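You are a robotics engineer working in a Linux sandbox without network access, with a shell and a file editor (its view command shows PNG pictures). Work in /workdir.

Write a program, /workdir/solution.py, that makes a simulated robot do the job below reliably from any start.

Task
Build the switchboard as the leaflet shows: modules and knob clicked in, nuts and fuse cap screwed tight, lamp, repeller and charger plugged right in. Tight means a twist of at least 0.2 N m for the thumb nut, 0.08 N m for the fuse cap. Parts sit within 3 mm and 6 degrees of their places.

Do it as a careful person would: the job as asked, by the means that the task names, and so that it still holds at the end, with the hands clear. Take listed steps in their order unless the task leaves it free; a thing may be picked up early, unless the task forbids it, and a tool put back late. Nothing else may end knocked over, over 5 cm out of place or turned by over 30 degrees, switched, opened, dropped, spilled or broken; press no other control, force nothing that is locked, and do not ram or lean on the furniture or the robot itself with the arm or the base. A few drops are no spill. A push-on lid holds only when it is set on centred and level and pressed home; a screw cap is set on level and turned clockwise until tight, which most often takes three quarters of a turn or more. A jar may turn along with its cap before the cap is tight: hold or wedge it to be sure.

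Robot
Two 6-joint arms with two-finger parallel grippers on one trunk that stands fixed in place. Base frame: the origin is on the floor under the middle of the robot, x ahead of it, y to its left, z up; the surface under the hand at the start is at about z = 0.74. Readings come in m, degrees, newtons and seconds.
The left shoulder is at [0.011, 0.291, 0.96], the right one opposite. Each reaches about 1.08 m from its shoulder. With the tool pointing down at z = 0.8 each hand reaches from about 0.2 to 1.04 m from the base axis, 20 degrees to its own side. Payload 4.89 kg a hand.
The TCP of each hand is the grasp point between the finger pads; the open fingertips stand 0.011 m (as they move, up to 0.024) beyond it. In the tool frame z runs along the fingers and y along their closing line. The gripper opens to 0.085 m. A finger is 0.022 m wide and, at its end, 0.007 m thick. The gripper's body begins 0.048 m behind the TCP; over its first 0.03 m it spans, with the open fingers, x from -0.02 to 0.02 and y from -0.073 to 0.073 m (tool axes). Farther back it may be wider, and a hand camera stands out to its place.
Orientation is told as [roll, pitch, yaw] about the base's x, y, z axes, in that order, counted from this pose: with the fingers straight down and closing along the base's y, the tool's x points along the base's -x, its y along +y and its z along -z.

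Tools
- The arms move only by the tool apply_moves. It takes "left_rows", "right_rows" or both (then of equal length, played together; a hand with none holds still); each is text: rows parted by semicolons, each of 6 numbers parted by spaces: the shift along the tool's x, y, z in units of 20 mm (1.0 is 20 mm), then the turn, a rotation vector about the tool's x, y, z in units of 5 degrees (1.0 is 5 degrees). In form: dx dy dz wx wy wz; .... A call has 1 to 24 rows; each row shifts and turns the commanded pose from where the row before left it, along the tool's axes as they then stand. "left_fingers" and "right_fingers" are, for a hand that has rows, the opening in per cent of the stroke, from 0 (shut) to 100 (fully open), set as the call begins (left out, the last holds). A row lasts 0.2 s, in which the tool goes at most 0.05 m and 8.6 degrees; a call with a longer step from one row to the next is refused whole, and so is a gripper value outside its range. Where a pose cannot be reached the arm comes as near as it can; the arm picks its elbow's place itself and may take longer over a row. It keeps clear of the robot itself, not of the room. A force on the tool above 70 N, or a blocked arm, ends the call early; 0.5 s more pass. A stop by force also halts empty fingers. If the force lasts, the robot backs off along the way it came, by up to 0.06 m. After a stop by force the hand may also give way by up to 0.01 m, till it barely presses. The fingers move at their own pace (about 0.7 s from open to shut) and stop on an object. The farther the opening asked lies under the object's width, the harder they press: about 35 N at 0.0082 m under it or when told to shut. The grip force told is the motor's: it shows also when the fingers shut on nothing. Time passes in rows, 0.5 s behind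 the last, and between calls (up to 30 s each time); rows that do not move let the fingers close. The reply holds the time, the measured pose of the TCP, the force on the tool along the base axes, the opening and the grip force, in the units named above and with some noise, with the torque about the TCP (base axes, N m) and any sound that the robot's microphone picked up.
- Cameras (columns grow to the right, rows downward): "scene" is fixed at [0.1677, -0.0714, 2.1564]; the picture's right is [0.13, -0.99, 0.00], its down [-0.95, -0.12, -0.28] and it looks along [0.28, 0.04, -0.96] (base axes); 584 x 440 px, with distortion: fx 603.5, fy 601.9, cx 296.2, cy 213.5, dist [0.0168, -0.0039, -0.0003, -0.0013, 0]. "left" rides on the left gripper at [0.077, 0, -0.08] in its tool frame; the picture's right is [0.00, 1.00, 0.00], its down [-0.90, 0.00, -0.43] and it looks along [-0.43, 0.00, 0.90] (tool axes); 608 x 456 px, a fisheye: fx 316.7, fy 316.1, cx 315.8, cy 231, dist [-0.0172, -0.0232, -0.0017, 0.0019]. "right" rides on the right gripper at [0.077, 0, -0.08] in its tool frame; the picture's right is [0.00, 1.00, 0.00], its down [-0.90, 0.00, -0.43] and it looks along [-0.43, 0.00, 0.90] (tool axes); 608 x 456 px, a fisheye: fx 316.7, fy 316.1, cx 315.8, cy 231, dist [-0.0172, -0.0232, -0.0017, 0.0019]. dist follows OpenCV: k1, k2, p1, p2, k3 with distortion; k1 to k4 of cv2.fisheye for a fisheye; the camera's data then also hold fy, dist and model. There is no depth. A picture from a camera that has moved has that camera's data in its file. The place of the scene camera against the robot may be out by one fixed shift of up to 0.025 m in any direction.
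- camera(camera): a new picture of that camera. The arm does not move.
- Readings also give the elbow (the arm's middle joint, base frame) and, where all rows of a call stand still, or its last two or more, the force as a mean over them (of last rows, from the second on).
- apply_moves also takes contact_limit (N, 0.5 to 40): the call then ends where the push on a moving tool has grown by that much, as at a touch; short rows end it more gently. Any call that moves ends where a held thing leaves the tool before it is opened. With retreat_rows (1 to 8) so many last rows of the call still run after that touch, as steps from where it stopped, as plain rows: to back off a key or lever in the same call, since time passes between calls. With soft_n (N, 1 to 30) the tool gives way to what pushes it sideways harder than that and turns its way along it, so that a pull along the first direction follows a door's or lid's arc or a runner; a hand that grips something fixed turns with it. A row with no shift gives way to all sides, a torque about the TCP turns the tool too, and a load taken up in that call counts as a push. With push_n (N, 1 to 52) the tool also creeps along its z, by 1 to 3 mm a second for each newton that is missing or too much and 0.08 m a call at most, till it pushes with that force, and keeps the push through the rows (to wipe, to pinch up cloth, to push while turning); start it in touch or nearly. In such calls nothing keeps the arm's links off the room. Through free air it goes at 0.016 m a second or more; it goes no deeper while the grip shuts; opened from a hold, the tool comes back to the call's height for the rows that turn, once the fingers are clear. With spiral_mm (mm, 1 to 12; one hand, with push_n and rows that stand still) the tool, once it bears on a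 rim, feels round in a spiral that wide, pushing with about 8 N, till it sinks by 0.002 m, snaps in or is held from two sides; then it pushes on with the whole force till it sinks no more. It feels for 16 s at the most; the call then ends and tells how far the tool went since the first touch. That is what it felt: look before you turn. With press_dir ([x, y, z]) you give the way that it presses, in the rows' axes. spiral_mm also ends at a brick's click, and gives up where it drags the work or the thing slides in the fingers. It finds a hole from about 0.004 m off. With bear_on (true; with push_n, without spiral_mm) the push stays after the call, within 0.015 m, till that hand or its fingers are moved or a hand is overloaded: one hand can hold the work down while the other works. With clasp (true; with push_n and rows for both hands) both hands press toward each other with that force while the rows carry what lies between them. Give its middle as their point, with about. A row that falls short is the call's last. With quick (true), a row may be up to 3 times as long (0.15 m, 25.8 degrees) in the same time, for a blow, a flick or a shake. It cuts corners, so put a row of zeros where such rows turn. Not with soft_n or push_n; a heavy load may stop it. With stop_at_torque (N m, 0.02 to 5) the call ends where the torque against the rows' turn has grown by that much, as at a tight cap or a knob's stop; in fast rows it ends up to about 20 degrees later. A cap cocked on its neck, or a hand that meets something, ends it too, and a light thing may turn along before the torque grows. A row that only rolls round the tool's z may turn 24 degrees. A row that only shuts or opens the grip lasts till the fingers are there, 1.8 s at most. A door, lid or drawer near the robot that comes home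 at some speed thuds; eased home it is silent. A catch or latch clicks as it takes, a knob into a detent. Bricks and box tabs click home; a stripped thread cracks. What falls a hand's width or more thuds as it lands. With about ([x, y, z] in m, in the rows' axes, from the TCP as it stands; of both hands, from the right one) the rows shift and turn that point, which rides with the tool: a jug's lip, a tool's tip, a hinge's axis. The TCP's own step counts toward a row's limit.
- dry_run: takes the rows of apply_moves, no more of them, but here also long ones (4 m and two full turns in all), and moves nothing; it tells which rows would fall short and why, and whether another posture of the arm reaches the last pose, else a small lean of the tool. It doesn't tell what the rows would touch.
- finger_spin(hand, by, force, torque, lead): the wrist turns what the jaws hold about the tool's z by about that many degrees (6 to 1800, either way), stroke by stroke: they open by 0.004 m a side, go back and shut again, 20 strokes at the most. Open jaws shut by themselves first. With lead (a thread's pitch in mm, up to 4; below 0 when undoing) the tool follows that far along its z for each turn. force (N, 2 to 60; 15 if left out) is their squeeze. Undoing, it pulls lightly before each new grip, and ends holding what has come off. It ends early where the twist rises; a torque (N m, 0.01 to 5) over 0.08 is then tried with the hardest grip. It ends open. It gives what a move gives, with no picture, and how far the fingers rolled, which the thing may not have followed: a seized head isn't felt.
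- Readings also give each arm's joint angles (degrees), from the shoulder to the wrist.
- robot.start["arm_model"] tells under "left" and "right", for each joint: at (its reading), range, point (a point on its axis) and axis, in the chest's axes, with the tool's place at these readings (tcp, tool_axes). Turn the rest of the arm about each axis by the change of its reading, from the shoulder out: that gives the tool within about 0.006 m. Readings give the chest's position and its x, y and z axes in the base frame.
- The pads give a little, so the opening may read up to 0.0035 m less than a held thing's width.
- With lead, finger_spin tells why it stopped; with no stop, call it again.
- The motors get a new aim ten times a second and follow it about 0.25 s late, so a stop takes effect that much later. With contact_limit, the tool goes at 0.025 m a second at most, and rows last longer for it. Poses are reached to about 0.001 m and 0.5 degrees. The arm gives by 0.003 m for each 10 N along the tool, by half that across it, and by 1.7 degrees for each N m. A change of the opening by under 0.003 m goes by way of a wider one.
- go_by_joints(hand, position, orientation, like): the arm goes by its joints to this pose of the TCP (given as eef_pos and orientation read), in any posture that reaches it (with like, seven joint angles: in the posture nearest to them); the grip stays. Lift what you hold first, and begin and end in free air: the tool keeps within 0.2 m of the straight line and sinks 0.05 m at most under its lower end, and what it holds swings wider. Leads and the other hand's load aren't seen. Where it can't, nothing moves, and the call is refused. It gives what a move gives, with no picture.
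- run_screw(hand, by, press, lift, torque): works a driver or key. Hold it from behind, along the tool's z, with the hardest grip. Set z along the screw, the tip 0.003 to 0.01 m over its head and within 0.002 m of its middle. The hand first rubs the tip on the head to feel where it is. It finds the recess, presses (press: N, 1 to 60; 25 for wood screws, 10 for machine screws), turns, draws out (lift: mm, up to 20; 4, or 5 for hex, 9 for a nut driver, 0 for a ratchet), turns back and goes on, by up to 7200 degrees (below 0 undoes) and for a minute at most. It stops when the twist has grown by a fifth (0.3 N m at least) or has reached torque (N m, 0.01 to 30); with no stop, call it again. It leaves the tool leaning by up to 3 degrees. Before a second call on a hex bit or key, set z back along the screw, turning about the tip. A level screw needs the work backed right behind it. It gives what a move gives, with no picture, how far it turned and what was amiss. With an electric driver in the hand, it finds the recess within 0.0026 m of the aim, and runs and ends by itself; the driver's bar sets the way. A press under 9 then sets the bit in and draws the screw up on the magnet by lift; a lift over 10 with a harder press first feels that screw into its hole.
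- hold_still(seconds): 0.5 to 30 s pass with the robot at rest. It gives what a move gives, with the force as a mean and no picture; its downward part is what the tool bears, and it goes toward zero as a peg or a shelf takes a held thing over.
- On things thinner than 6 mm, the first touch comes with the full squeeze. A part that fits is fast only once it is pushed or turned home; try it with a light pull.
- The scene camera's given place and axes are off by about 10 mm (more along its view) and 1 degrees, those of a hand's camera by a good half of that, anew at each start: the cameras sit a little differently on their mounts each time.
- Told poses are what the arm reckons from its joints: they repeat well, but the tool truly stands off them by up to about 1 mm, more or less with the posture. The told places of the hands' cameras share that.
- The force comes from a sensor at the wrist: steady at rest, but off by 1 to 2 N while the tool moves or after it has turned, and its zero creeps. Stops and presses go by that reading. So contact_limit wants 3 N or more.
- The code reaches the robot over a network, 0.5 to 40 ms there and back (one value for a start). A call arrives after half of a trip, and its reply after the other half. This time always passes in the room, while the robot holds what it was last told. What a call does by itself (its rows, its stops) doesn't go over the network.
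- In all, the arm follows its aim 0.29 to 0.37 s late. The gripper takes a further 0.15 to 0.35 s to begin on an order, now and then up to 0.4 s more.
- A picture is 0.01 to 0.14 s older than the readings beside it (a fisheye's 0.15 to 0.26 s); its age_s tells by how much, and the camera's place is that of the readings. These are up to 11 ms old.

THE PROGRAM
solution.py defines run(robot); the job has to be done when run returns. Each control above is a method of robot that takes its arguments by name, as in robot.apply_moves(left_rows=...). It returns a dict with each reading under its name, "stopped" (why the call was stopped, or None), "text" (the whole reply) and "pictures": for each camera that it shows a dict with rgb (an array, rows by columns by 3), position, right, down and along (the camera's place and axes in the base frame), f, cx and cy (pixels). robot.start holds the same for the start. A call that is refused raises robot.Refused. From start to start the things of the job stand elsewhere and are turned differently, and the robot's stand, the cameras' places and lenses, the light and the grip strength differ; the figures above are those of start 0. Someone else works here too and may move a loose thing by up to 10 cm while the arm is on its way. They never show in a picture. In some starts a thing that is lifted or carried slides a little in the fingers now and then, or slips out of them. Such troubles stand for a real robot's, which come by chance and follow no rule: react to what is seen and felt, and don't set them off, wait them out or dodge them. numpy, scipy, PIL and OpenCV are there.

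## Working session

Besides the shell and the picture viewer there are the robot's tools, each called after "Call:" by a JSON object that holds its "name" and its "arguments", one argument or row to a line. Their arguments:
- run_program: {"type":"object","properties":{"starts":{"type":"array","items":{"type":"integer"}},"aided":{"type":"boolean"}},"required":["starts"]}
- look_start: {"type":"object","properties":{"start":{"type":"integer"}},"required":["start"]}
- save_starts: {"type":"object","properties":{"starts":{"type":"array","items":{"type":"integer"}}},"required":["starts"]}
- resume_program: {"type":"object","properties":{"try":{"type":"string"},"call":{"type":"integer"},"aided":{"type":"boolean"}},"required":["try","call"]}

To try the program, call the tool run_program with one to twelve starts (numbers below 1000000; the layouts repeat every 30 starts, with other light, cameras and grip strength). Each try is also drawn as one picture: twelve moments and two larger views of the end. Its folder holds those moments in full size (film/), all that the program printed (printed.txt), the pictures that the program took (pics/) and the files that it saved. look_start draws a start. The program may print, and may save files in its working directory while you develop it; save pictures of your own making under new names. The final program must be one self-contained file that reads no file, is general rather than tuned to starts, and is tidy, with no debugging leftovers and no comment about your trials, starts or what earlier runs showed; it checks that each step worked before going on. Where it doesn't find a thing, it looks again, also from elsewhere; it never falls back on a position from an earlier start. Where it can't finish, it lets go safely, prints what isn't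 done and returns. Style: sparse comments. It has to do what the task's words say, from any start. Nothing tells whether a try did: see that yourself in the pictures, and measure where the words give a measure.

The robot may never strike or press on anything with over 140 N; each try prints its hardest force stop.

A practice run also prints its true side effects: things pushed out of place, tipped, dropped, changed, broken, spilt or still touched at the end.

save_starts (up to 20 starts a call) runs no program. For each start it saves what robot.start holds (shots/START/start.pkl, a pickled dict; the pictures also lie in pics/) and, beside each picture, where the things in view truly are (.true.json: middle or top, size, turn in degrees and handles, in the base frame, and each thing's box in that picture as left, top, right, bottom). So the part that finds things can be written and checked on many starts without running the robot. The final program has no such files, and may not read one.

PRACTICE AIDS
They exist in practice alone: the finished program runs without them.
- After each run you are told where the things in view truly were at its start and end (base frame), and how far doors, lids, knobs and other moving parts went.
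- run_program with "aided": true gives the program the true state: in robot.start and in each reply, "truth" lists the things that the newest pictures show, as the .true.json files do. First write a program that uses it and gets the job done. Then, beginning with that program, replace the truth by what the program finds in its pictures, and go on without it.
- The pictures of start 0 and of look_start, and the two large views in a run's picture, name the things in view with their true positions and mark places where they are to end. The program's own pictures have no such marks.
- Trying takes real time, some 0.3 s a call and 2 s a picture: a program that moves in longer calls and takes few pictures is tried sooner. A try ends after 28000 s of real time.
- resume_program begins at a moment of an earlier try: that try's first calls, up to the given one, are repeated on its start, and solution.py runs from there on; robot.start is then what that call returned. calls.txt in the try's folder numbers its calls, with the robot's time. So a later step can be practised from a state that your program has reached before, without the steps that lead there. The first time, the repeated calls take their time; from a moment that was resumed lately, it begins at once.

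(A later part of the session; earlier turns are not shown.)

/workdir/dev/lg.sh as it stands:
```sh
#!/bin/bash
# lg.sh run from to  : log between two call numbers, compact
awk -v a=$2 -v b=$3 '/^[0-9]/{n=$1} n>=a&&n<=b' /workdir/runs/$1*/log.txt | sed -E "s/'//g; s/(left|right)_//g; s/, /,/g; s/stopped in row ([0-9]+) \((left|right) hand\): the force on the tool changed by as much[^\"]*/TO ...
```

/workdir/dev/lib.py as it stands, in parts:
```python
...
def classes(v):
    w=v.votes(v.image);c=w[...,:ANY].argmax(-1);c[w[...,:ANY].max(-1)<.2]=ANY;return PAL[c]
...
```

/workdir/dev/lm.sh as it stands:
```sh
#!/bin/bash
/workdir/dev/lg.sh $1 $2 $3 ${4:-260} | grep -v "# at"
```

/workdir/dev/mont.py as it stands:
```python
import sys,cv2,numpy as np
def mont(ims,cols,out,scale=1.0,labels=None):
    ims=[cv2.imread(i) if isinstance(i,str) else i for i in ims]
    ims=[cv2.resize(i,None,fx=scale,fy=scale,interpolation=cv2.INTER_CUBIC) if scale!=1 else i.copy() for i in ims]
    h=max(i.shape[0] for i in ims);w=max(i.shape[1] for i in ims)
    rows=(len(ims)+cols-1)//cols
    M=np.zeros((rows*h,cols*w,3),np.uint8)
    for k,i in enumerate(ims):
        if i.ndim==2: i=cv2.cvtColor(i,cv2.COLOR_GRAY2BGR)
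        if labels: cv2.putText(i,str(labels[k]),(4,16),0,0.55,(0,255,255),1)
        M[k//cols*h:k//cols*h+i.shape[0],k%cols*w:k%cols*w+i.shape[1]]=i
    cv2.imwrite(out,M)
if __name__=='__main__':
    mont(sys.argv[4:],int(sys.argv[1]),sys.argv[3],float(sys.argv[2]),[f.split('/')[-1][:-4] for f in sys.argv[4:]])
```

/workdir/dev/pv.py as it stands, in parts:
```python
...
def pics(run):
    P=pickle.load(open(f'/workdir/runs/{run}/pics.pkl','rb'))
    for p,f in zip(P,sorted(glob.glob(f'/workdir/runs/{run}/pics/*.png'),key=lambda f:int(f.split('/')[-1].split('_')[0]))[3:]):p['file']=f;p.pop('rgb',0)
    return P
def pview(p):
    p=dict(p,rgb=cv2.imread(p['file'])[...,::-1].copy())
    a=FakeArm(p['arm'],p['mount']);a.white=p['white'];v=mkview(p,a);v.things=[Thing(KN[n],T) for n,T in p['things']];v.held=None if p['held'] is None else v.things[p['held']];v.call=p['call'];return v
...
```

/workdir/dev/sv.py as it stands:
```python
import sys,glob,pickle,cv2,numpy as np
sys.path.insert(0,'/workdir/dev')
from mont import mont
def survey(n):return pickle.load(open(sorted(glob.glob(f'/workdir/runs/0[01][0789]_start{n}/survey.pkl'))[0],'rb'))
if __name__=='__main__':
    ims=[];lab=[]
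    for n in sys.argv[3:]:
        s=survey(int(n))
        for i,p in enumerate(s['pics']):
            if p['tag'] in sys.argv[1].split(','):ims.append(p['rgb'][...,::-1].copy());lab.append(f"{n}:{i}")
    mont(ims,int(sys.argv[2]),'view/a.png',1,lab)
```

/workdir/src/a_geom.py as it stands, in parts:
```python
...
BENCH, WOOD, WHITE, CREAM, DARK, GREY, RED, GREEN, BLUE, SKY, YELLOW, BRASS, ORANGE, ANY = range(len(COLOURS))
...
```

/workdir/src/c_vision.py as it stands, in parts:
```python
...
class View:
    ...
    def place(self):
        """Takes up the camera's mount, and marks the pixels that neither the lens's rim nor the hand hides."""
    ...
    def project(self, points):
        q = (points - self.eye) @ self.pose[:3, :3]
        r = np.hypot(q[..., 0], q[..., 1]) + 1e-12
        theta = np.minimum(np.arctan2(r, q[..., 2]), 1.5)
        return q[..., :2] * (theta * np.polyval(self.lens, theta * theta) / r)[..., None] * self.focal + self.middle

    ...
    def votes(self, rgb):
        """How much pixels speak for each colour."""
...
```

View /workdir/view/a.png

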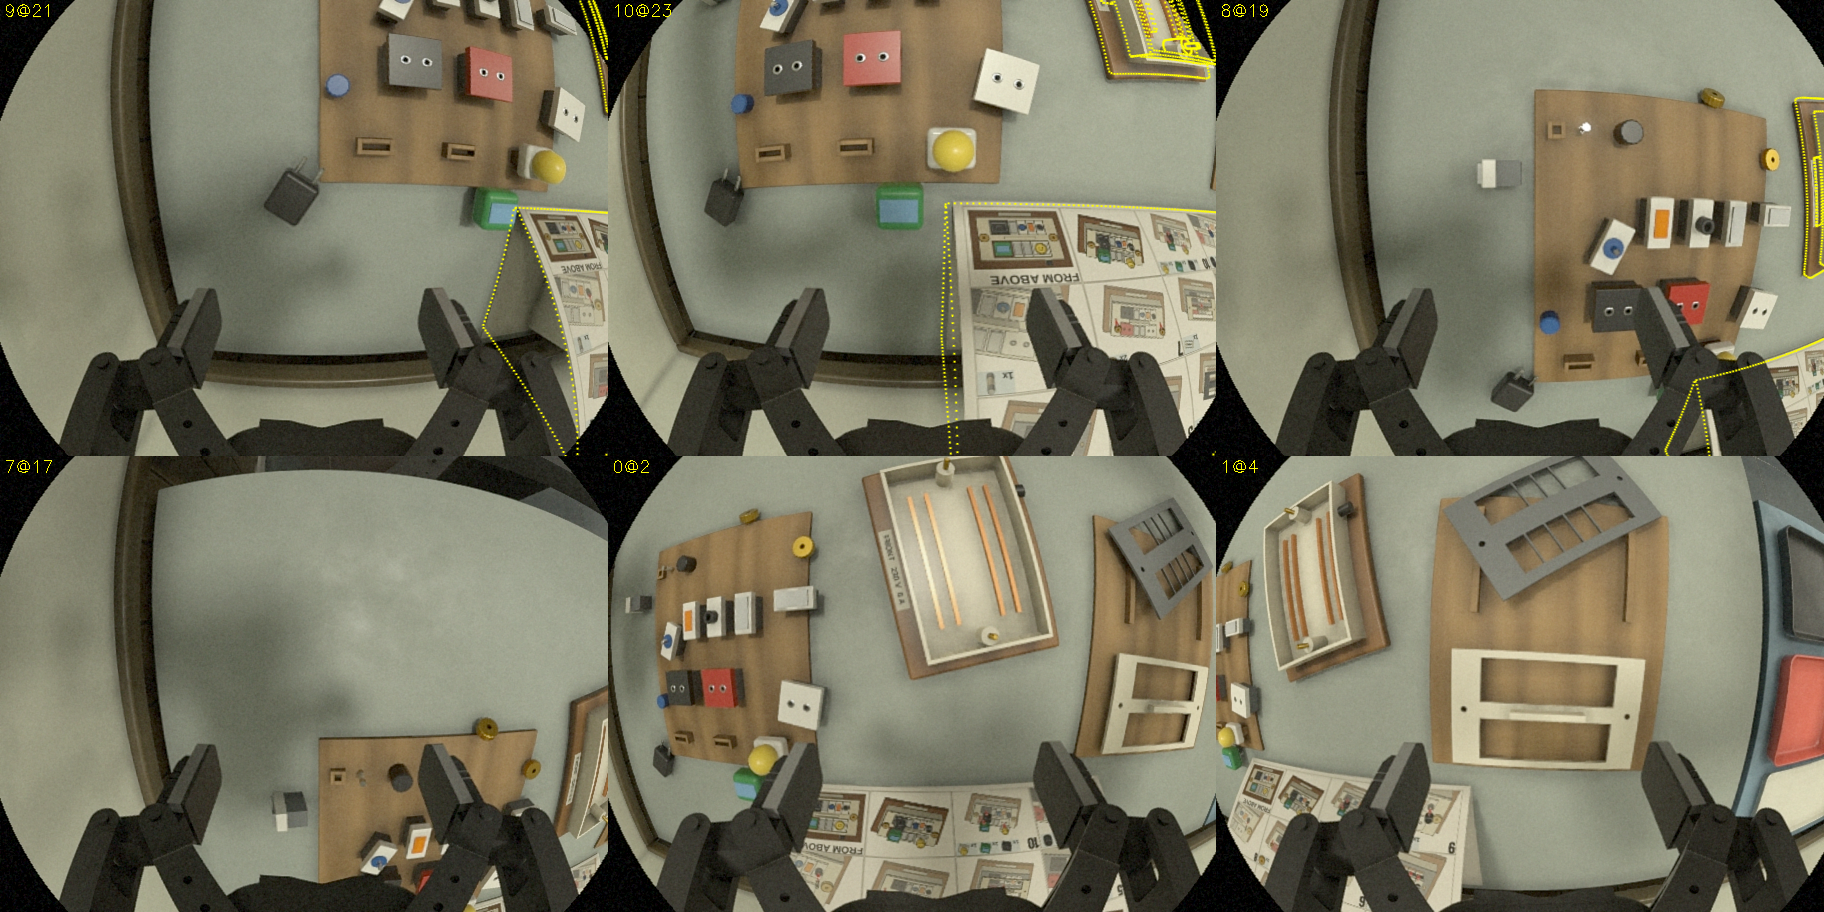

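```bash
cd /workdir && dev/lm.sh 033_start49 225 345 200 | grep -v "^[0-9]* t[0-9]* r {fingers: 100.0" | head -120
```

```text
225 t455 r {rows: 7} p[632.5 -77.5 876. ] o[-0.2,0.0,59.8] F[-1.4,-1.6,-1.7] M[0.24,-0.17,-0.02] w46.1 g34.9 
# EVENT DROP switch at 32.7 110.1 89.2
226 t456 r {fingers: 63.42,rows: 3} p[632.5 -77.7 876.1] o[-0.1,0.0,59.8] F[-1.5,-1.4,-1.2] M[0.23,-0.19,-0.01] w54.0 g0.0 
227 t458 r {rows: 2} p[632.3 -77.5 911.3] o[-0.1,-0.1,59.8] F[-1.6,-1.5,-1.3] M[0.23,-0.21,-0.01] w54.0 g0.0 
228 t459 r {fingers: 0.0,rows: 3} p[632.3 -77.5 911.4] o[-0.1,0.0,59.8] F[-1.7,-1.3,-1.2] M[0.21,-0.22,-0.02] w0.0 g25.2 
# EVENT TROUBLE the switch slipped out
229 t461 r {fingers: 7.03,rows: 3} p[632.3 -77.5 911.4] o[-0.1,0.0,59.8] F[-1.9,-1.6,-1.1] M[0.24,-0.25,-0.02] w6.0 g0.0 
230 t462 r {soft_n: 30,rows: 1} p[632.3 -77.5 911.4] o[-0.1,0.0,59.8] F[0.1,0.1,0.1] M[-0.02,0.02,0.0] w6.0 g0.0 
231 t464 r {rows: 7} p[632.1 -77.2 966.4] o[-0.1,0.0,59.8] F[0.2,0.3,-0.1] M[-0.05,0.04,-0.01] w6.0 g0.1 
# STEP 5 switch
233 pic 71
235 pic 72
# fit sight_box [71,72] -0.1 -0.0 -0.1 0.0 0.0 0.0 s0.72
# EVENT on box [71,72] 40.7 212.1 43.5 179.1 0.1 -172.8 s76 l59
237 pic 73
239 pic 74
# EVENT review 632.3 -77.5 911.4 -> 22 things
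241 pic 75
243 pic 76
# EVENT review 653.4 -154.7 747.3 -> 22 things
245 pic 77
247 pic 78
# refine study switch [77,78] 0.1 -0.2 1.2 0.4 0.5 0.2 s0.76 l0.68
# study switch 677.4 -169.2 782.9 180.0 -0.0 36.9
# plan None
# plan None
# plan (cost 2.03 lean 150 w46 slack 6/3,-10.1 0.0 9.7 0.0 -30.0 180.0,495.7 -326.8 751.5 150.0 90.0 0.0)
# EVENT detour switch
248 t512 r {fingers: 68.0,rows: 16} p[ 669.6 -175.6 808.6] o[-0.2,-29.8,36.9] F[-2.6,-0.1,-0.1] M[0.03,-0.34,-0.14] w58.1 g0.1 
249 pic 79
# refine grip switch [79] -0.1 -0.1 -1.1 0.4 2.4 -0.6 s0.73 l0.73
# refine grip switch [77,78,79,79] -0.3 -0.1 -0.9 0.1 1.6 -0.3 s0.72 l0.71
250 t513 r {soft_n: 30,rows: 1} p[ 669.6 -175.6 808.7] o[-0.2,-29.8,36.9] F[0.1,0.0,0.1] M[0.0,0.02,0.0] w58.1 g0.2 
251 t514 r {soft_n: 30,rows: 3} p[ 668.9 -174.8 801.9] o[-0.2,-29.8,37.4] F[-0.1,0.1,0.1] M[0.0,-0.02,0.0] w58.1 g0.1 
252 t516 r {contact_limit: 6,rows: 2} p[ 669.4 -175.2 774.1] o[-0.1,-30.3,37.4] F[0.0,-0.1,-0.1] M[0.0,0.01,0.01] w58.1 g0.2 
253 t518 r {fingers: 0.0,rows: 3} p[ 669.5 -175.3 774.1] o[-0.1,-30.3,37.4] F[0.0,0.1,0.0] M[-0.02,0.01,-0.01] w46.1 g35.8 
254 t520 r {rows: 4} p[ 669.1 -175.3 804.1] o[0.0,-30.3,37.4] F[0.1,0.1,-0.5] M[-0.01,0.02,-0.01] w46.1 g36.2 
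255 t524 r {rows: 20} p[ 487.7 -331.3 776.9] o[0.3,60.0,30.2] F[3.1,-3.9,-3.3] M[0.07,0.61,-0.55] w46.1 g36.1 
256 t527 r {contact_limit: 3.5,rows: 8} p[ 487.9 -331.3 761.3] o[0.2,60.0,30.0] F[0.3,0.2,1.6] M[-0.09,0.04,-0.04] w46.1 g35.6 ["TOUCH8"]
257 t528 r {fingers: 61.08,rows: 3} p[ 487.9 -331.3 761.4] o[0.2,60.0,30.1] F[0.5,0.2,0.1] M[-0.03,0.02,-0.02] w52.1 g0.1 
258 t529 r {soft_n: 30,rows: 1} p[ 487.9 -331.3 761.4] o[0.2,60.0,30.1] F[-0.1,-0.3,0.0] M[0.01,0.0,-0.03] w52.1 g0.1 
259 t531 r {rows: 7} p[ 487.2 -330.9 816.3] o[0.2,60.0,30.1] F[-0.4,-0.2,-0.7] M[-0.01,0.05,0.01] w52.1 g0.0 
# STEP 5 switch
261 pic 80
263 pic 81
# refine study switch [80,81] 1.6 -0.0 -1.7 -0.1 -2.6 0.6 s0.61 l0.37
# EVENT gone switch
265 pic 82
267 pic 83
# EVENT review 481.9 -334.8 750.3 -> 21 things
269 pic 84
271 pic 85
# refine study switch [84,85] -0.5 -0.3 -0.1 -0.6 0.8 -0.3 s0.71 l0.65
# study switch 652.7 -489.9 739.9 -0.0 0.0 5.7
# plan None
# plan (cost 1.00 lean 20 w23 slack 6/3,0.0 4.8 40.5 180.0 20.0 90.0,479.8 -336.0 740.0 0.0 0.0 90.0)
# EVENT detour switch
272 t560 r {fingers: 41.03,rows: 10} p[ 652.6 -484.8 814.6] o[-0.2,-19.6,-84.3] F[-8.6,-1.6,-3.6] M[0.06,-1.17,0.35] w35.3 g0.1 
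273 pic 86
# refine grip switch [86] -0.1 -0.7 -0.5 -0.8 0.2 0.1 s0.65 l0.56
# refine grip switch [84,85,86,86] -0.1 -0.6 -0.3 -0.9 0.2 0.0 s0.68 l0.61
274 t562 r {soft_n: 30,rows: 1} p[ 652.6 -484.8 814.7] o[-0.2,-19.6,-84.3] F[0.2,0.1,-0.1] M[-0.01,0.04,-0.01] w35.3 g0.1 
275 t563 r {soft_n: 30,rows: 3} p[ 651.8 -485.6 808.8] o[0.2,-19.9,-84.4] F[0.0,-0.5,-0.1] M[0.06,-0.01,0.01] w35.3 g0.2 
276 t564 r {soft_n: 30,rows: 2} p[ 652. -485.5 807.7] o[-0.2,-20.3,-84.3] F[-0.1,0.1,0.3] M[0.01,0.0,0.01] w35.3 g0.1 
277 t566 r {contact_limit: 6,rows: 2} p[ 652.8 -485. 779.8] o[0.2,-19.9,-84.4] F[-0.4,0.1,0.2] M[-0.01,-0.06,0.0] w35.3 g0.1 
278 t568 r {fingers: 0.0,rows: 3} p[ 652.8 -485. 779.9] o[0.2,-19.9,-84.4] F[-0.3,0.1,0.3] M[-0.02,-0.04,0.01] w23.3 g35.7 
279 t569 r {rows: 4} p[ 652.3 -485.2 810. ] o[0.1,-19.9,-84.4] F[0.0,-0.4,-0.2] M[0.06,0.01,-0.01] w23.3 g36.1 
280 t574 r {rows: 22} p[ 474.6 -336.4 802.2] o[-0.3,-20.4,0.1] F[3.9,2.4,23.3] M[-0.5,0.71,-0.18] w22.8 g36.0 
281 t577 r {rows: 9} p[ 476.4 -336.3 801. ] o[0.1,-20.6,-0.1] F[4.8,4.5,36.3] M[-0.69,0.46,-0.2] w22.8 g35.9 
282 t578 r {contact_limit: 3.5,rows: 8} p[ 475.5 -336.1 801.5] o[-0.1,-20.4,0.0] F[1.4,0.2,3.2] M[0.03,-0.09,0.02] w22.8 g36.0 ["TOUCH2"]
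283 t580 r {fingers: 33.76,rows: 3} p[ 474.8 -336.4 800.4] o[0.3,-19.2,-0.1] F[0.1,-0.1,-0.1] M[0.03,0.0,0.0] w28.8 g0.1 
284 t581 r {soft_n: 30,rows: 1} p[ 474.8 -336.4 800.4] o[0.3,-19.2,-0.1] F[0.0,-0.1,0.0] M[0.02,0.0,0.01] w28.8 g0.0 
285 t583 r {rows: 7} p[ 474.4 -336.3 855.7] o[0.3,-19.2,-0.1] F[-0.4,-0.4,-0.3] M[0.05,-0.05,0.01] w28.8 g0.1 
# STEP 5 switch
287 pic 87
289 pic 88
# fit sight_box [87,88] 0.1 0.1 0.2 0.0 0.0 -0.1 s0.72
# EVENT on box [87,88] None
291 pic 89
293 pic 90
# refine study switch [89,90] -0.2 2.3 1.7 2.8 1.2 0.2 s0.71 l0.77
# study switch 479.4 -336.0 762.8 0.0 0.0 90.2
# plan (cost 0.36 lean 0 w46 slack 6/1.6,0.0 0.0 45.7 180.0 0.0 -0.0,612.5 -0.1 777.4 0.1 0.1 -150.1)
294 t605 r {fingers: 68.0,rows: 12} p[ 478.4 -336.2 843.1] o[-0.3,0.2,-89.9] F[-4.3,-5.6,-4.5] M[0.81,-0.57,-0.03] w58.3 g0.0 
295 pic 91
# refine grip switch [91] -0.6 1.3 0.2 2.5 1.3 -0.3 s0.75 l0.75
# refine grip switch [89,90,91,91] -0.5 1.0 0.2 2.3 1.3 -0.1 s0.73 l0.76
296 t606 r {soft_n: 30,rows: 1} p[ 478.4 -336.1 843.2] o[-0.3,0.2,-89.9] F[-0.1,-0.2,0.1] M[0.03,-0.02,0.01] w58.3 g0.1 
297 t608 r {soft_n: 30,rows: 3} p[ 480.1 -335.9 836.5] o[0.1,-0.1,-89.9] F[-0.1,-0.4,-0.2] M[0.02,-0.02,0.0] w58.3 g0.0 
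298 t609 r {soft_n: 30,rows: 2} p[ 478.8 -336.4 836.5] o[0.1,-0.1,-89.9] F[0.2,0.1,0.0] M[0.01,0.03,0.02] w58.3 g0.0 
299 t610 r {contact_limit: 6,rows: 2} p[ 479.1 -336.1 809. ] o[0.1,-0.1,-89.9] F[-0.2,0.1,0.2] M[-0.01,-0.02,-0.01] w58.3 g0.1 
300 t613 r {fingers: 0.0,rows: 3} p[ 479. -336. 809.1] o[0.1,-0.1,-90.1] F[0.0,-0.1,-0.4] M[0.01,-0.02,-0.01] w46.1 g35.9 
301 t614 r {rows: 4} p[ 479. -336. 839.1] o[-0.1,0.2,-90.1] F[0.1,0.0,-0.4] M[-0.01,0.01,-0.01] w46.1 g35.8 
302 t619 r {rows: 20} p[613.2 -0.3 858. ] o[-0.3,-0.3,30.0] F[6.4,6.0,5.9] M[-0.9,0.91,0.04] w46.1 g35.8 
303 pic 92
# fit check_hold [92] 0.0 0.1 0.1 0.1 -0.2 -0.4 s0.43
# fit check_hold [92] -0.2 0.1 -0.6 0.4 0.1 0.4 s0.44
# fit check_hold [92] -1.6 -0.2 1.8 0.1 -1.1 -0.4 s0.46
# fit sight_box [92] -0.1 0.0 -0.3 0.0 0.0 -0.1 s0.77
# fit take_aim [92] 0.3 0.1 -0.0 -0.0 0.0 -0.1 s0.80
304 t620 r {soft_n: 30,rows: 1} p[613.1 -0.3 858.1] o[-0.3,-0.3,30.0] F[-0.2,0.0,0.0] M[-0.01,-0.03,0.0] w46.1 g36.1 
305 t622 r {soft_n: 30,rows: 3} p[611.9 -0.4 850.2] o[0.2,-0.1,29.4] F[-0.5,0.1,-0.4] M[-0.01,-0.07,-0.02] w46.1 g36.3 
306 t624 r {contact_limit: 4,rows: 11} p[612. 0. 829.8] o[0.2,0.0,29.4] F[1.0,0.3,-1.2] M[0.02,0.07,0.03] w46.1 g36.4 ["TOUCH10"]
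307 t634 r {push_n: 8,spiral_mm: 4,rows: 5} p[612.3 1.1 824.2] o[0.0,0.1,30.5] F[0.7,-0.8,0.3] M[0.05,0.11,0.01] w46.1 g35.7 [went: [0.0002,0.0009,-0.0049],heard: snap,stopped in row 5 (right hand): i
# insert True clicked -0.6 -1.2 0.8 -0.0 -0.0 1.1
308 t636 r {push_n: 24,rows: 5} p[612.8 0.9 823.2] o[0.3,0.2,30.5] F[-3.8,-4.2,22.0] M[0.07,0.46,0.03] w46.1 g35.5 
309 t638 r {fingers: 57.8,rows: 3} p[612.9 0.9 823.2] o[0.5,0.2,30.5] F[0.6,-0.4,0.0] M[0.05,0.09,0.01] w48.7 g0.0 
310 t639 r {soft_n: 30,rows: 1} p[612.8 0.9 823.2] o[0.0,0.1,30.5] F[-0.3,0.2,-0.5] M[-0.03,-0.04,0.0] w48.7 g0.1 
311 t641 r {rows: 7} p[613. 1.2 878.1] o[0.0,0.1,30.5] F[-0.5,0.2,-0.8] M[-0.04,-0.1,-0.02] w48.7 g0.0 
312 pic 93
# fit sight_box [93] -0.0 -0.3 0.6 0.0 -0.0 0.3 s0.77
# refine sits switch [93] 0.2 0.5 0.1 1.5 -0.6 0.7 s0.76 l0.55
# STEP 6 switch
CHK s6 312
314 pic 94
316 pic 95
# fit sight_box [94,95] -0.3 0.1 -0.4 0.0 -0.0 0.1 s0.73
318 pic 96
320 pic 97
# EVENT review 606.7 34.9 777.2 -> 21 things
```

```bash
cd /workdir && cat dev/pv.py; ls dev; sed -n 1,120p src/c_vision.py
```

```text
"""pv.py run cols scale pic[:thing[:size]] ...  shows the program's pictures, with the outlines it believed"""
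from lib import *
def pics(run):
    P=pickle.load(open(f'/workdir/runs/{run}/pics.pkl','rb'))
    for p,f in zip(P,sorted(glob.glob(f'/workdir/runs/{run}/pics/*.png'),key=lambda f:int(f.split('/')[-1].split('_')[0]))[3:]):p['file']=f;p.pop('rgb',0)
    return P
def pview(p):
    p=dict(p,rgb=cv2.imread(p['file'])[...,::-1].copy())
    a=FakeArm(p['arm'],p['mount']);a.white=p['white'];v=mkview(p,a);v.things=[Thing(KN[n],T) for n,T in p['things']];v.held=None if p['held'] is None else v.things[p['held']];v.call=p['call'];return v
def overlay(v,s=1,box=None,dots=True):
    x0,y0,x1,y1=box or (0,0,608,456);A=np.array([[s,0,-s*x0],[0,s,-s*y0]],float)
    im=gam(cv2.warpAffine(v.rgb[...,::-1].copy(),A,(int(s*(x1-x0)),int(s*(y1-y0))),flags=cv2.INTER_CUBIC))
    for t in v.things if dots else []:
        idx,_,_=t.shape.outline(apply(inverse(t.pose),v.eye));P=apply(t.pose,t.shape.edges[idx,:3])
        if not len(P):continue
        ok=first_depth([o for o in v.things if o is not t],v.eye,unit(P-v.eye))>norm(P-v.eye)-1.5e-3
        for p in v.project(P[ok]):cv2.circle(im,tuple(int(q) for q in np.round(16*(A@[*p,1]))),8,(255,0,255) if t is v.held else (0,255,255),-1,cv2.LINE_AA,4)
    return im
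if __name__=='__main__':
    P=pics(sys.argv[1]);ims=[];lab=[]
    for a in sys.argv[3:]:
        i=int(a.strip('zn'));v=pview(P[i]);ims.append(overlay(v,*((2.5,(195,170,438,352)) if 'z' in a else (1,None)),dots='n' not in a));lab.append(f'{i}@{v.call}')
    ims=[cv2.resize(i,(608,456)) for i in ims]
    mont(ims,int(sys.argv[2]),'view/a.png',1,lab)
ba.py
base0.py
build.py
cal.pkl
cal.py
close0.pkl
col.npy
col.py
collect.py
common.py
crops.py
d_arm_fraction.txt
dimfit.py
dims.py
dry.py
e0.py
e1.py
e2.py
e3.py
e4.py
e5.py
e6.py
e7.py
e8.py
ed.py
ev.sh
falls.py
fit1.py
fit2.py
found.pkl
hand.pkl
hand.py
harness.py
he0.pkl
he1.pkl
he2.pkl
holds.py
holds2.py
ins.py
lg.sh
lib.py
lm.sh
mont.py
pv.py
raw.py
sounds.py
sv.py
t1.py
t10.py
t11.py
t12.py
t13.py
t14.py
t2.py
t3.py
t4.py
t5.py
t6.py
t7.py
t8.py
t9.py
tfall.py
tfind.py
vis0.py


# ---------------------------------------------------------------- pictures

# Each colour from shade to glare, against the bench: log R/G, log B/G, log brightness, spreads of the first two.
TONES = {
    BENCH: [(0, -.07, -1, .014, .03), (0, -.02, -.35, .009, .016), (0, 0, .15, .008, .012)],
    WOOD: [(.37, -.5, -1.45, .05, .08), (.31, -.38, -.6, .035, .06), (.29, -.3, -.35, .035, .06),
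           (.19, -.08, -.15, .03, .04)],
    WHITE: [(.11, -.15, -.8, .045, .06), (.07, -.02, -.2, .022, .035), (.055, .045, .4, .015, .022),
            (.02, .06, .6, .03, .05)],
    CREAM: [(.125, -.21, -.9, .03, .045), (.11, -.13, -.3, .02, .03), (.08, -.04, .45, .013, .022)],
    DARK: [(.28, -.42, -1.95, .06, .09), (.1, -.15, -1.85, .07, .08), (.03, -.03, -1.45, .04, .05),
           (.04, .01, -.9, .022, .03), (.05, .05, -.1, .013, .02)],
    GREY: [(.18, -.28, -1.4, .07, .09), (.035, 0, -.9, .022, .035), (.025, .055, -.2, .01, .016)],
    RED: [(1.15, -.6, -1.5, .16, .15), (1.2, -.17, -.65, .15, .07), (.6, 0, -.15, .09, .04), (.25, .05, .3, .05, .03)],
    GREEN: [(-.55, -.85, -1.6, .13, .12), (-.66, -.58, -.7, .08, .08), (-.25, -.2, -.1, .06, .06)],
    BLUE: [(-.4, .3, -1.6, .16, .17), (-.55, .62, -.75, .12, .09), (-.3, .5, -.45, .08, .07), (-.08, .26, 0, .05, .06)],
    SKY: [(-.31, .15, -1, .05, .07), (-.31, .29, .15, .025, .03)],
    YELLOW: [(.22, -1.25, -1, .04, .17), (.19, -1.05, 0, .022, .11), (.13, -.55, .3, .025, .12)],
    BRASS: [(.48, -1.8, -1.2, .13, .35), (.31, -1.2, -.6, .035, .25), (.28, -.95, .2, .035, .13),
            (.05, -.55, .45, .05, .15), (.02, -.12, .62, .03, .07)],
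    ORANGE: [(.68, -2.3, -.4, .05, .3), (.65, -.9, -.2, .05, .2), (.55, -.8, -.9, .06, .15), (.35, -.35, .3, .07, .1)],
}


@functools.cache
def colour_table():
    """For each tint and brightness, how much (-1 to 1) it speaks for each colour."""
    u, v, light = np.meshgrid(0.06 * np.sinh((np.arange(96) - 46) / 12), 0.08 * np.sinh((np.arange(96) - 54) / 12),
                              np.arange(32) / 10 - 2.4, indexing='ij', sparse=True)
    density = np.zeros((ANY + 1, 96, 96, 32))
    for colour, knots in TONES.items():
        line = np.concatenate([np.linspace(a, b, 12) for a, b in zip(knots, knots[1:])])
        for u0, v0, light0, du, dv in line:
            density[colour] += (np.exp(-0.5 * ((u - u0) / du) ** 2) / du * np.exp(-0.5 * ((v - v0) / dv) ** 2) / dv
                                * np.exp(-0.5 * ((light - light0) / 0.2) ** 2) / len(line))
    ground = density[BENCH] + density[WOOD]
    things = density.sum(0) - ground
    against = np.array([density[WOOD] + things, density[BENCH] + things] + [ground + 0.03 * things] * (ANY - 1))
    table = (density - against) / (density + against + 0.3)
    table[ANY] = -0.3 * table[:2].max(0)
    table[WOOD] = np.maximum(table[WOOD], -0.5 - 0.5 * table[BENCH])
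    table[DARK] = np.maximum(table[DARK], np.minimum(np.clip(-2 * (light + 0.95), -1, 0.6),
                                                     0.2 - table[[RED, GREEN, BLUE, BRASS]].max(0)))
    return np.moveaxis(table, 0, -1).astype(np.float32)


def sample(image, uv):
    return cv2.remap(image, uv.astype(np.float32), None, cv2.INTER_LINEAR)


class View:
    """A picture from a hand camera."""

    def __init__(self, picture, arm):
        self.arm, self.tool, self.opening = arm, arm.tool.copy(), round(arm.width)
        self.picture, self.rgb = picture, picture['rgb']
        self.focal = np.array([picture['f'], picture['fy']])
        self.middle = np.array([picture['cx'], picture['cy']])
        self.lens = np.r_[picture['dist'][::-1], 1]
        self.image = cv2.GaussianBlur(self.rgb.astype(np.float32), (0, 0), 0.7)
        self.place()

    def place(self):
        """Takes up the camera's mount, and marks the pixels that neither the lens's rim nor the hand hides."""
        self.pose = self.tool @ self.arm.mount
        self.eye = self.pose[:3, 3]
        free = np.zeros(self.rgb.shape[:2], np.uint8)
        cv2.circle(free, tuple(self.middle.astype(int)), int(self.focal[0]), 1, -1)
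        for solid in gripper(self.opening).solids[:-3]:
            free &= ~self.cover(apply(self.tool, solid.edges[:, :3]))
        self.free = cv2.erode(free, np.ones((7, 7), np.uint8), borderValue=0).astype(np.float32)

    def project(self, points):
        q = (points - self.eye) @ self.pose[:3, :3]
        r = np.hypot(q[..., 0], q[..., 1]) + 1e-12
        theta = np.minimum(np.arctan2(r, q[..., 2]), 1.5)
        return q[..., :2] * (theta * np.polyval(self.lens, theta * theta) / r)[..., None] * self.focal + self.middle

    def cover(self, points):
        """The pixels that the hull of some points covers."""
        area = np.zeros(self.rgb.shape[:2], np.uint8)
        points = points[(points - self.eye) @ self.pose[:3, 2] > 0]
        if len(points):
            cv2.fillConvexPoly(area, cv2.convexHull(self.project(points).round().astype(np.int32)), 1)
        return area

    def rays(self, uv):
        q = (uv - self.middle) / self.focal
        r = theta = norm(q) + 1e-12
        for _ in range(5):
            theta = r / np.polyval(self.lens, theta * theta)
        return np.concatenate([q * (np.sin(theta) / r)[..., None], np.cos(theta)[..., None]], -1) @ self.pose[:3, :3].T

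    def votes(self, rgb):
        """How much pixels speak for each colour."""
        level = rgb / self.arm.white.astype(np.float32) + 0.03
        u = np.arcsinh(np.log(level[..., 0] / level[..., 1]) / 0.06) * 12 + 46.5
        v = np.arcsinh(np.log(level[..., 2] / level[..., 1]) / 0.08) * 12 + 54.5
        light = np.log(level.mean(-1)) * 10 + 24.5
        votes = colour_table()[u.clip(0, 95).astype(int), v.clip(0, 95).astype(int), light.clip(0, 31).astype(int)]
        for colour in (WHITE, CREAM, BRASS):
            votes[(rgb[..., 0] > 245) & (rgb[..., 1] > 190), colour] = 0.8
        return votes

    def votes_at(self, uv):
        return self.votes(sample(self.image, uv))

    def agreement(self, profile, colours):
        """How well the colours on the two sides of each step suit those of the shape."""
        votes = self.votes(profile)
        rows = np.arange(len(colours))
        result = 1.0
        for side, own, other in ((votes[:, :-10], *colours.T), (votes[:, 10:], *colours.T[::-1])):
            known = ((own != NOTHING) & (own != ANY))[:, None]
            outside = ((own == NOTHING) & (other != ANY))[:, None]
            result = result * (1 + 0.8 * known * np.minimum(side[rows, :, own], 0)
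                               - 0.4 * outside * np.maximum(side[rows, :, other], 0))
        return result
```

```bash
cd /workdir && python dev/pv.py 033_start49 3 80n 81n 82n 83 89n 90n; cat dev/lib.py | head -60; cat dev/tfind.py
```

```text
import os;os.environ.setdefault('OMP_NUM_THREADS','1');os.environ.setdefault('OPENBLAS_NUM_THREADS','1')
import glob,pickle,sys,time
sys.path.insert(0,'/workdir/dev')
for _f in sorted(glob.glob('/workdir/src/*.py')):exec(compile(open(_f).read(),_f,'exec'))
from mont import mont
from sv import survey as load_survey
cv2.setNumThreads(1)
np.set_printoptions(precision=2,suppress=True,linewidth=170)
class FakeArm:
    def __init__(s,name,mount=None):s.name=name;s.mount=MOUNT.copy() if mount is None else mount.copy();s.white=np.array([120.,125,105])
def mkview(p,arm):
    u,_,v=np.linalg.svd(np.array([p['right'],p['down'],p['along']]).T)
    arm.tool=p.get('tool',pose(u@v,p['position'])@inverse(MOUNT));arm.width=p.get('width',85.3);w=View(p,arm);w.tag=p.get('tag');return w
def load(n,cal=True):
    s=load_survey(n);A={k:FakeArm(k) for k in('left','right')}
    if cal:
        c=pickle.load(open('/workdir/dev/cal.pkl','rb'))[n]
        for k in A:A[k].mount,A[k].white=c[k]
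    return [mkview(p,A[p['arm']]) for p in s['pics']],A,s['truth']
def gam(i,g=0.7):return (255*(i/255.)**g).astype(np.uint8)
def draw(v,sh,T,n=400,pad=1.2,dots=True):
    idx,ac,col=sh.outline(apply(inverse(T),v.eye));uv=v.project(apply(T,sh.edges[idx,:3]))
    m=(uv.min(0)+uv.max(0))/2;s=n/((uv.max(0)-uv.min(0)).max()*pad+6)
    A=np.array([[s,0,n/2-s*m[0]],[0,s,n/2-s*m[1]]]);im=gam(cv2.warpAffine(v.rgb[...,::-1].copy(),A,(n,n),flags=cv2.INTER_CUBIC))
    for p in uv if dots else []:cv2.circle(im,tuple(int(v) for v in np.round(16*(A@[*p,1]))),10,(255,0,255),-1,cv2.LINE_AA,4)
    return im
def at(x,y,z,yaw):return shift(x,y,z)@turn(EZ,yaw)
def six(T):return np.r_[T[:3,3]*1e3,Rotation.from_matrix(T[:3,:3]).as_euler('xyz',degrees=True)]
def pmap(f,xs):
    import multiprocessing as mp
    with mp.get_context('fork').Pool(2) as p:return p.map(f,xs,1)
import functools as _ft;print=_ft.partial(print,flush=True)
def ortho(v,c,w,h,res,grid=0):
    u,t=np.meshgrid((np.arange(w)-w/2)*res,(np.arange(h)-h/2)*res)
    uv=v.project(np.array(c)+u[...,None]*-EY-t[...,None]*EX);im=gam((sample(v.rgb,uv)*(.3+.7*sample(v.free,uv)[...,None]))[...,::-1].astype(np.uint8)).copy()
    if grid:
        for x in np.arange(0,1.3,grid):
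            r=int(round(h/2-(x-c[0])/res))
            if 0<=r<h:im[r,::5]=(255,255,0);cv2.putText(im,'%.0f'%(x*1e3),(0,r),0,.4,(0,0,255))
        for y in np.arange(-1,1,grid):
            r=int(round(w/2-(y-c[1])/res))
            if 0<=r<w:im[::5,r]=(255,255,0);cv2.putText(im,'%.0f'%(y*1e3),(r-14,h-3),0,.35,(0,0,255))
    return im
def room(tr):
    return [np.array(t['centre']) for t in tr if t['name']=='fuse module'][0]*[1,1,0]-[.603,-.243,0]
PAL=np.array([(90,110,90),(30,60,100),(255,255,255),(170,220,240),(0,0,0),(160,130,130),(0,0,255),(0,200,0),(255,0,0),(255,220,100),(0,255,255),(0,170,200),(0,120,255),(255,0,255)],np.uint8)
def classes(v):
    w=v.votes(v.image);c=w[...,:ANY].argmax(-1);c[w[...,:ANY].max(-1)<.2]=ANY;return PAL[c]
KN={k.name:k for k in list(globals().values()) if isinstance(k,Kind)}
def found(n):return [Thing(KN[a],T) for a,T in pickle.load(open('/workdir/dev/found.pkl','rb'))[n]]
def state(run,name='end'):
    S=pickle.load(open(f'/workdir/runs/{run}/chk.pkl','rb'))[name]
    class Rb:start=S['start']
    j=Job(Rb)
    for n,d in S['things']:t=Thing(KN[n],d['pose']);vars(t).update(d);j.bench.things.append(t)
    j.bench.low,j.bench.high=S['lim']
    for a in(j.left,j.right):d,h=S['arms'][a.name];vars(a).update(d);a.held=None if h is None else j.bench.things[h]
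    return j
from lib import *
PARTS=[WHITE_SOCKET,RED_SOCKET,BLACK_SOCKET,SWITCH,SWITCH,SWITCH,FUSE_MODULE,PILOT,DIMMER,NUT,NUT,KNOB,CAP,CHARGER,REPELLER,LAMP]
NM={BOX:'surface box',GRID:'module grid',COVER:'cover plate',SWITCH:'switch module',PILOT:'pilot module',DIMMER:'dimmer module',FUSE_MODULE:'fuse module',NUT:'thumb nut',CAP:'fuse cap',WHITE_SOCKET:'socket module',RED_SOCKET:'socket module',BLACK_SOCKET:'socket module',FUSE:'cartridge fuse'}
def one(n):
    V,A,tr=load(n);o=room(tr);t0=time.time();L=[v for v in V if v.tag=='lsurvey'];R=[v for v in V if v.tag=='rsurvey']
    lo=(.3,-.57+o[1]);hi=(1.02+o[0],.5)
    th=find([BOX,COVER,GRID],L,[],lo,hi);t1=time.time()
    th+=find([TRAY],R,th,lo,hi);t2=time.time()
    th.append(find_leaflet(L,[]))
    th+=find(PARTS,R,th,lo,hi);t3=time.time();msg=[]
    for k in set(PARTS+[BOX,COVER,GRID,TRAY]):
        if sum(t.kind is k for t in th)<max(1,PARTS.count(k)):msg.append('MISSING '+k.name)
    for t in th:
        c=[q for q in tr if q['name']==NM.get(t.kind)];tilt=angle(t.pose[:3,2],EZ)
        if c:
            q=min(c,key=lambda q:norm(q['centre']-t.centre));d=(t.centre-q['centre'])*1e3;dy=wrap(heading(t.pose[:3,0])-q['yaw'],t.kind.period) if t.kind.period and tilt<45 else 0
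            if norm(d)>3 or abs(tilt-q['tilt'])>5 or abs(dy)>3:msg.append(f"{t.kind.name} d={d.round(0)} tilt {tilt:.0f}/{q['tilt']} dyaw {dy:.0f}")
        if t.kind is TRAY and abs(heading(t.pose[:3,0]))>2:msg.append('tray '+str(six(t.pose)))
        if t.kind is not LEAFLET and (t.support<.5 or t.likeness<.6):msg.append(f'({t.kind.name} s{t.support:.2f} l{t.likeness:.2f})')
    print(n,'%.0f %.0f %.0f'%(t1-t0,t2-t1,t3-t2),'; '.join(msg))
    return [(t.kind.name,t.pose) for t in th]
if __name__=='__main__':
    ns=[int(a) for a in sys.argv[1:]] or range(30);colour_table()
    r=pmap(one,ns)
    if len(ns)==30:pickle.dump(r,open('dev/found.pkl','wb'))
```

View /workdir/view/a.png

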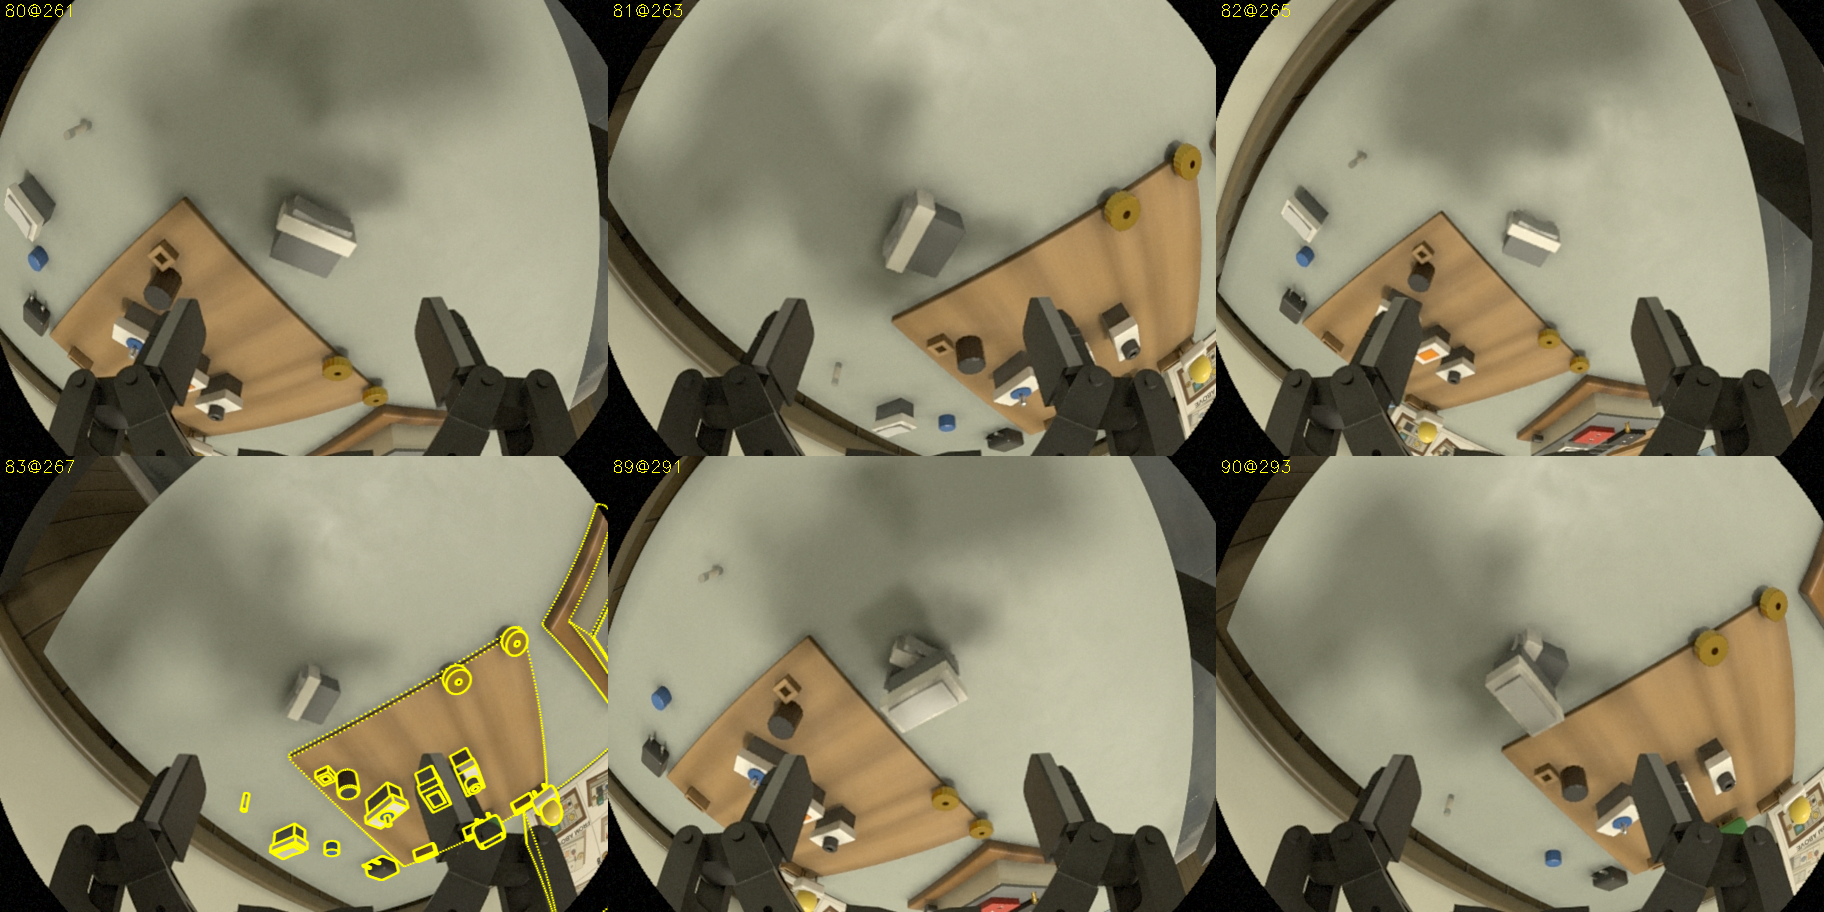

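```bash
cd /workdir && cat > dev/t15.py <<'E'
from pv import *
ims=[]
for run,ids,T in (('033_start49',(80,81),None),('033_start88',(7,8),None)):
    P=pics(run);V=[pview(P[i]) for i in ids]
    if run.endswith('88'):
        for v in V:v.arm.white=P[30]['white'] if P[30]['arm']=='right' else P[40]['white'];v.arm.mount=P[40]['mount'];v.place()
        c=np.array([.561,-.432,.75])
    else:c=np.array([.483,-.334,.75])
    for v in V:
        print(v.arm.white)
        u=v.project(c).astype(int);s=np.s_[u[1]-55:u[1]+55,u[0]-55:u[0]+55]
        w=v.votes(v.image)
        lev=v.image/v.arm.white+.03
        U=np.log(lev[...,0]/lev[...,1]);W=np.log(lev[...,2]/lev[...,1])
        for im in (v.rgb[...,::-1][s],classes(v)[s],np.dstack([w[...,DARK][s]*127+128]*3).astype(np.uint8),np.dstack([w[...,WHITE][s]*127+128]*3).astype(np.uint8),np.dstack([(U[s]*1500+100).clip(0,255)]*3).astype(np.uint8),np.dstack([(W[s]*1000+128).clip(0,255)]*3).astype(np.uint8)):
            ims.append(cv2.resize(np.ascontiguousarray(im),(275,275),interpolation=cv2.INTER_NEAREST))
mont(ims,6,'view/a.png',1,['']*len(ims))
E
cd dev && python t15.py 2>&1 | tail; cd ..; ls -la view/a.png dev/view 2>/dev/null; cat dev/mont.py
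```

```text
[157.65 156.83 125.55]
[157.65 156.83 125.55]
[129.77 134.51 111.31]
[129.77 134.51 111.31]
-rw-r--r-- 1 agent agent 2314538 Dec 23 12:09 view/a.png
import sys,cv2,numpy as np
def mont(ims,cols,out,scale=1.0,labels=None):
    ims=[cv2.imread(i) if isinstance(i,str) else i for i in ims]
    ims=[cv2.resize(i,None,fx=scale,fy=scale,interpolation=cv2.INTER_CUBIC) if scale!=1 else i.copy() for i in ims]
    h=max(i.shape[0] for i in ims);w=max(i.shape[1] for i in ims)
    rows=(len(ims)+cols-1)//cols
    M=np.zeros((rows*h,cols*w,3),np.uint8)
    for k,i in enumerate(ims):
        if i.ndim==2: i=cv2.cvtColor(i,cv2.COLOR_GRAY2BGR)
        if labels: cv2.putText(i,str(labels[k]),(4,16),0,0.55,(0,255,255),1)
        M[k//cols*h:k//cols*h+i.shape[0],k%cols*w:k%cols*w+i.shape[1]]=i
    cv2.imwrite(out,M)
if __name__=='__main__':
    mont(sys.argv[4:],int(sys.argv[1]),sys.argv[3],float(sys.argv[2]),[f.split('/')[-1][:-4] for f in sys.argv[4:]])
```

```bash
cd /workdir && python dev/t15.py
```

```text
[157.65 156.83 125.55]
[157.65 156.83 125.55]
[129.77 134.51 111.31]
[129.77 134.51 111.31]
```

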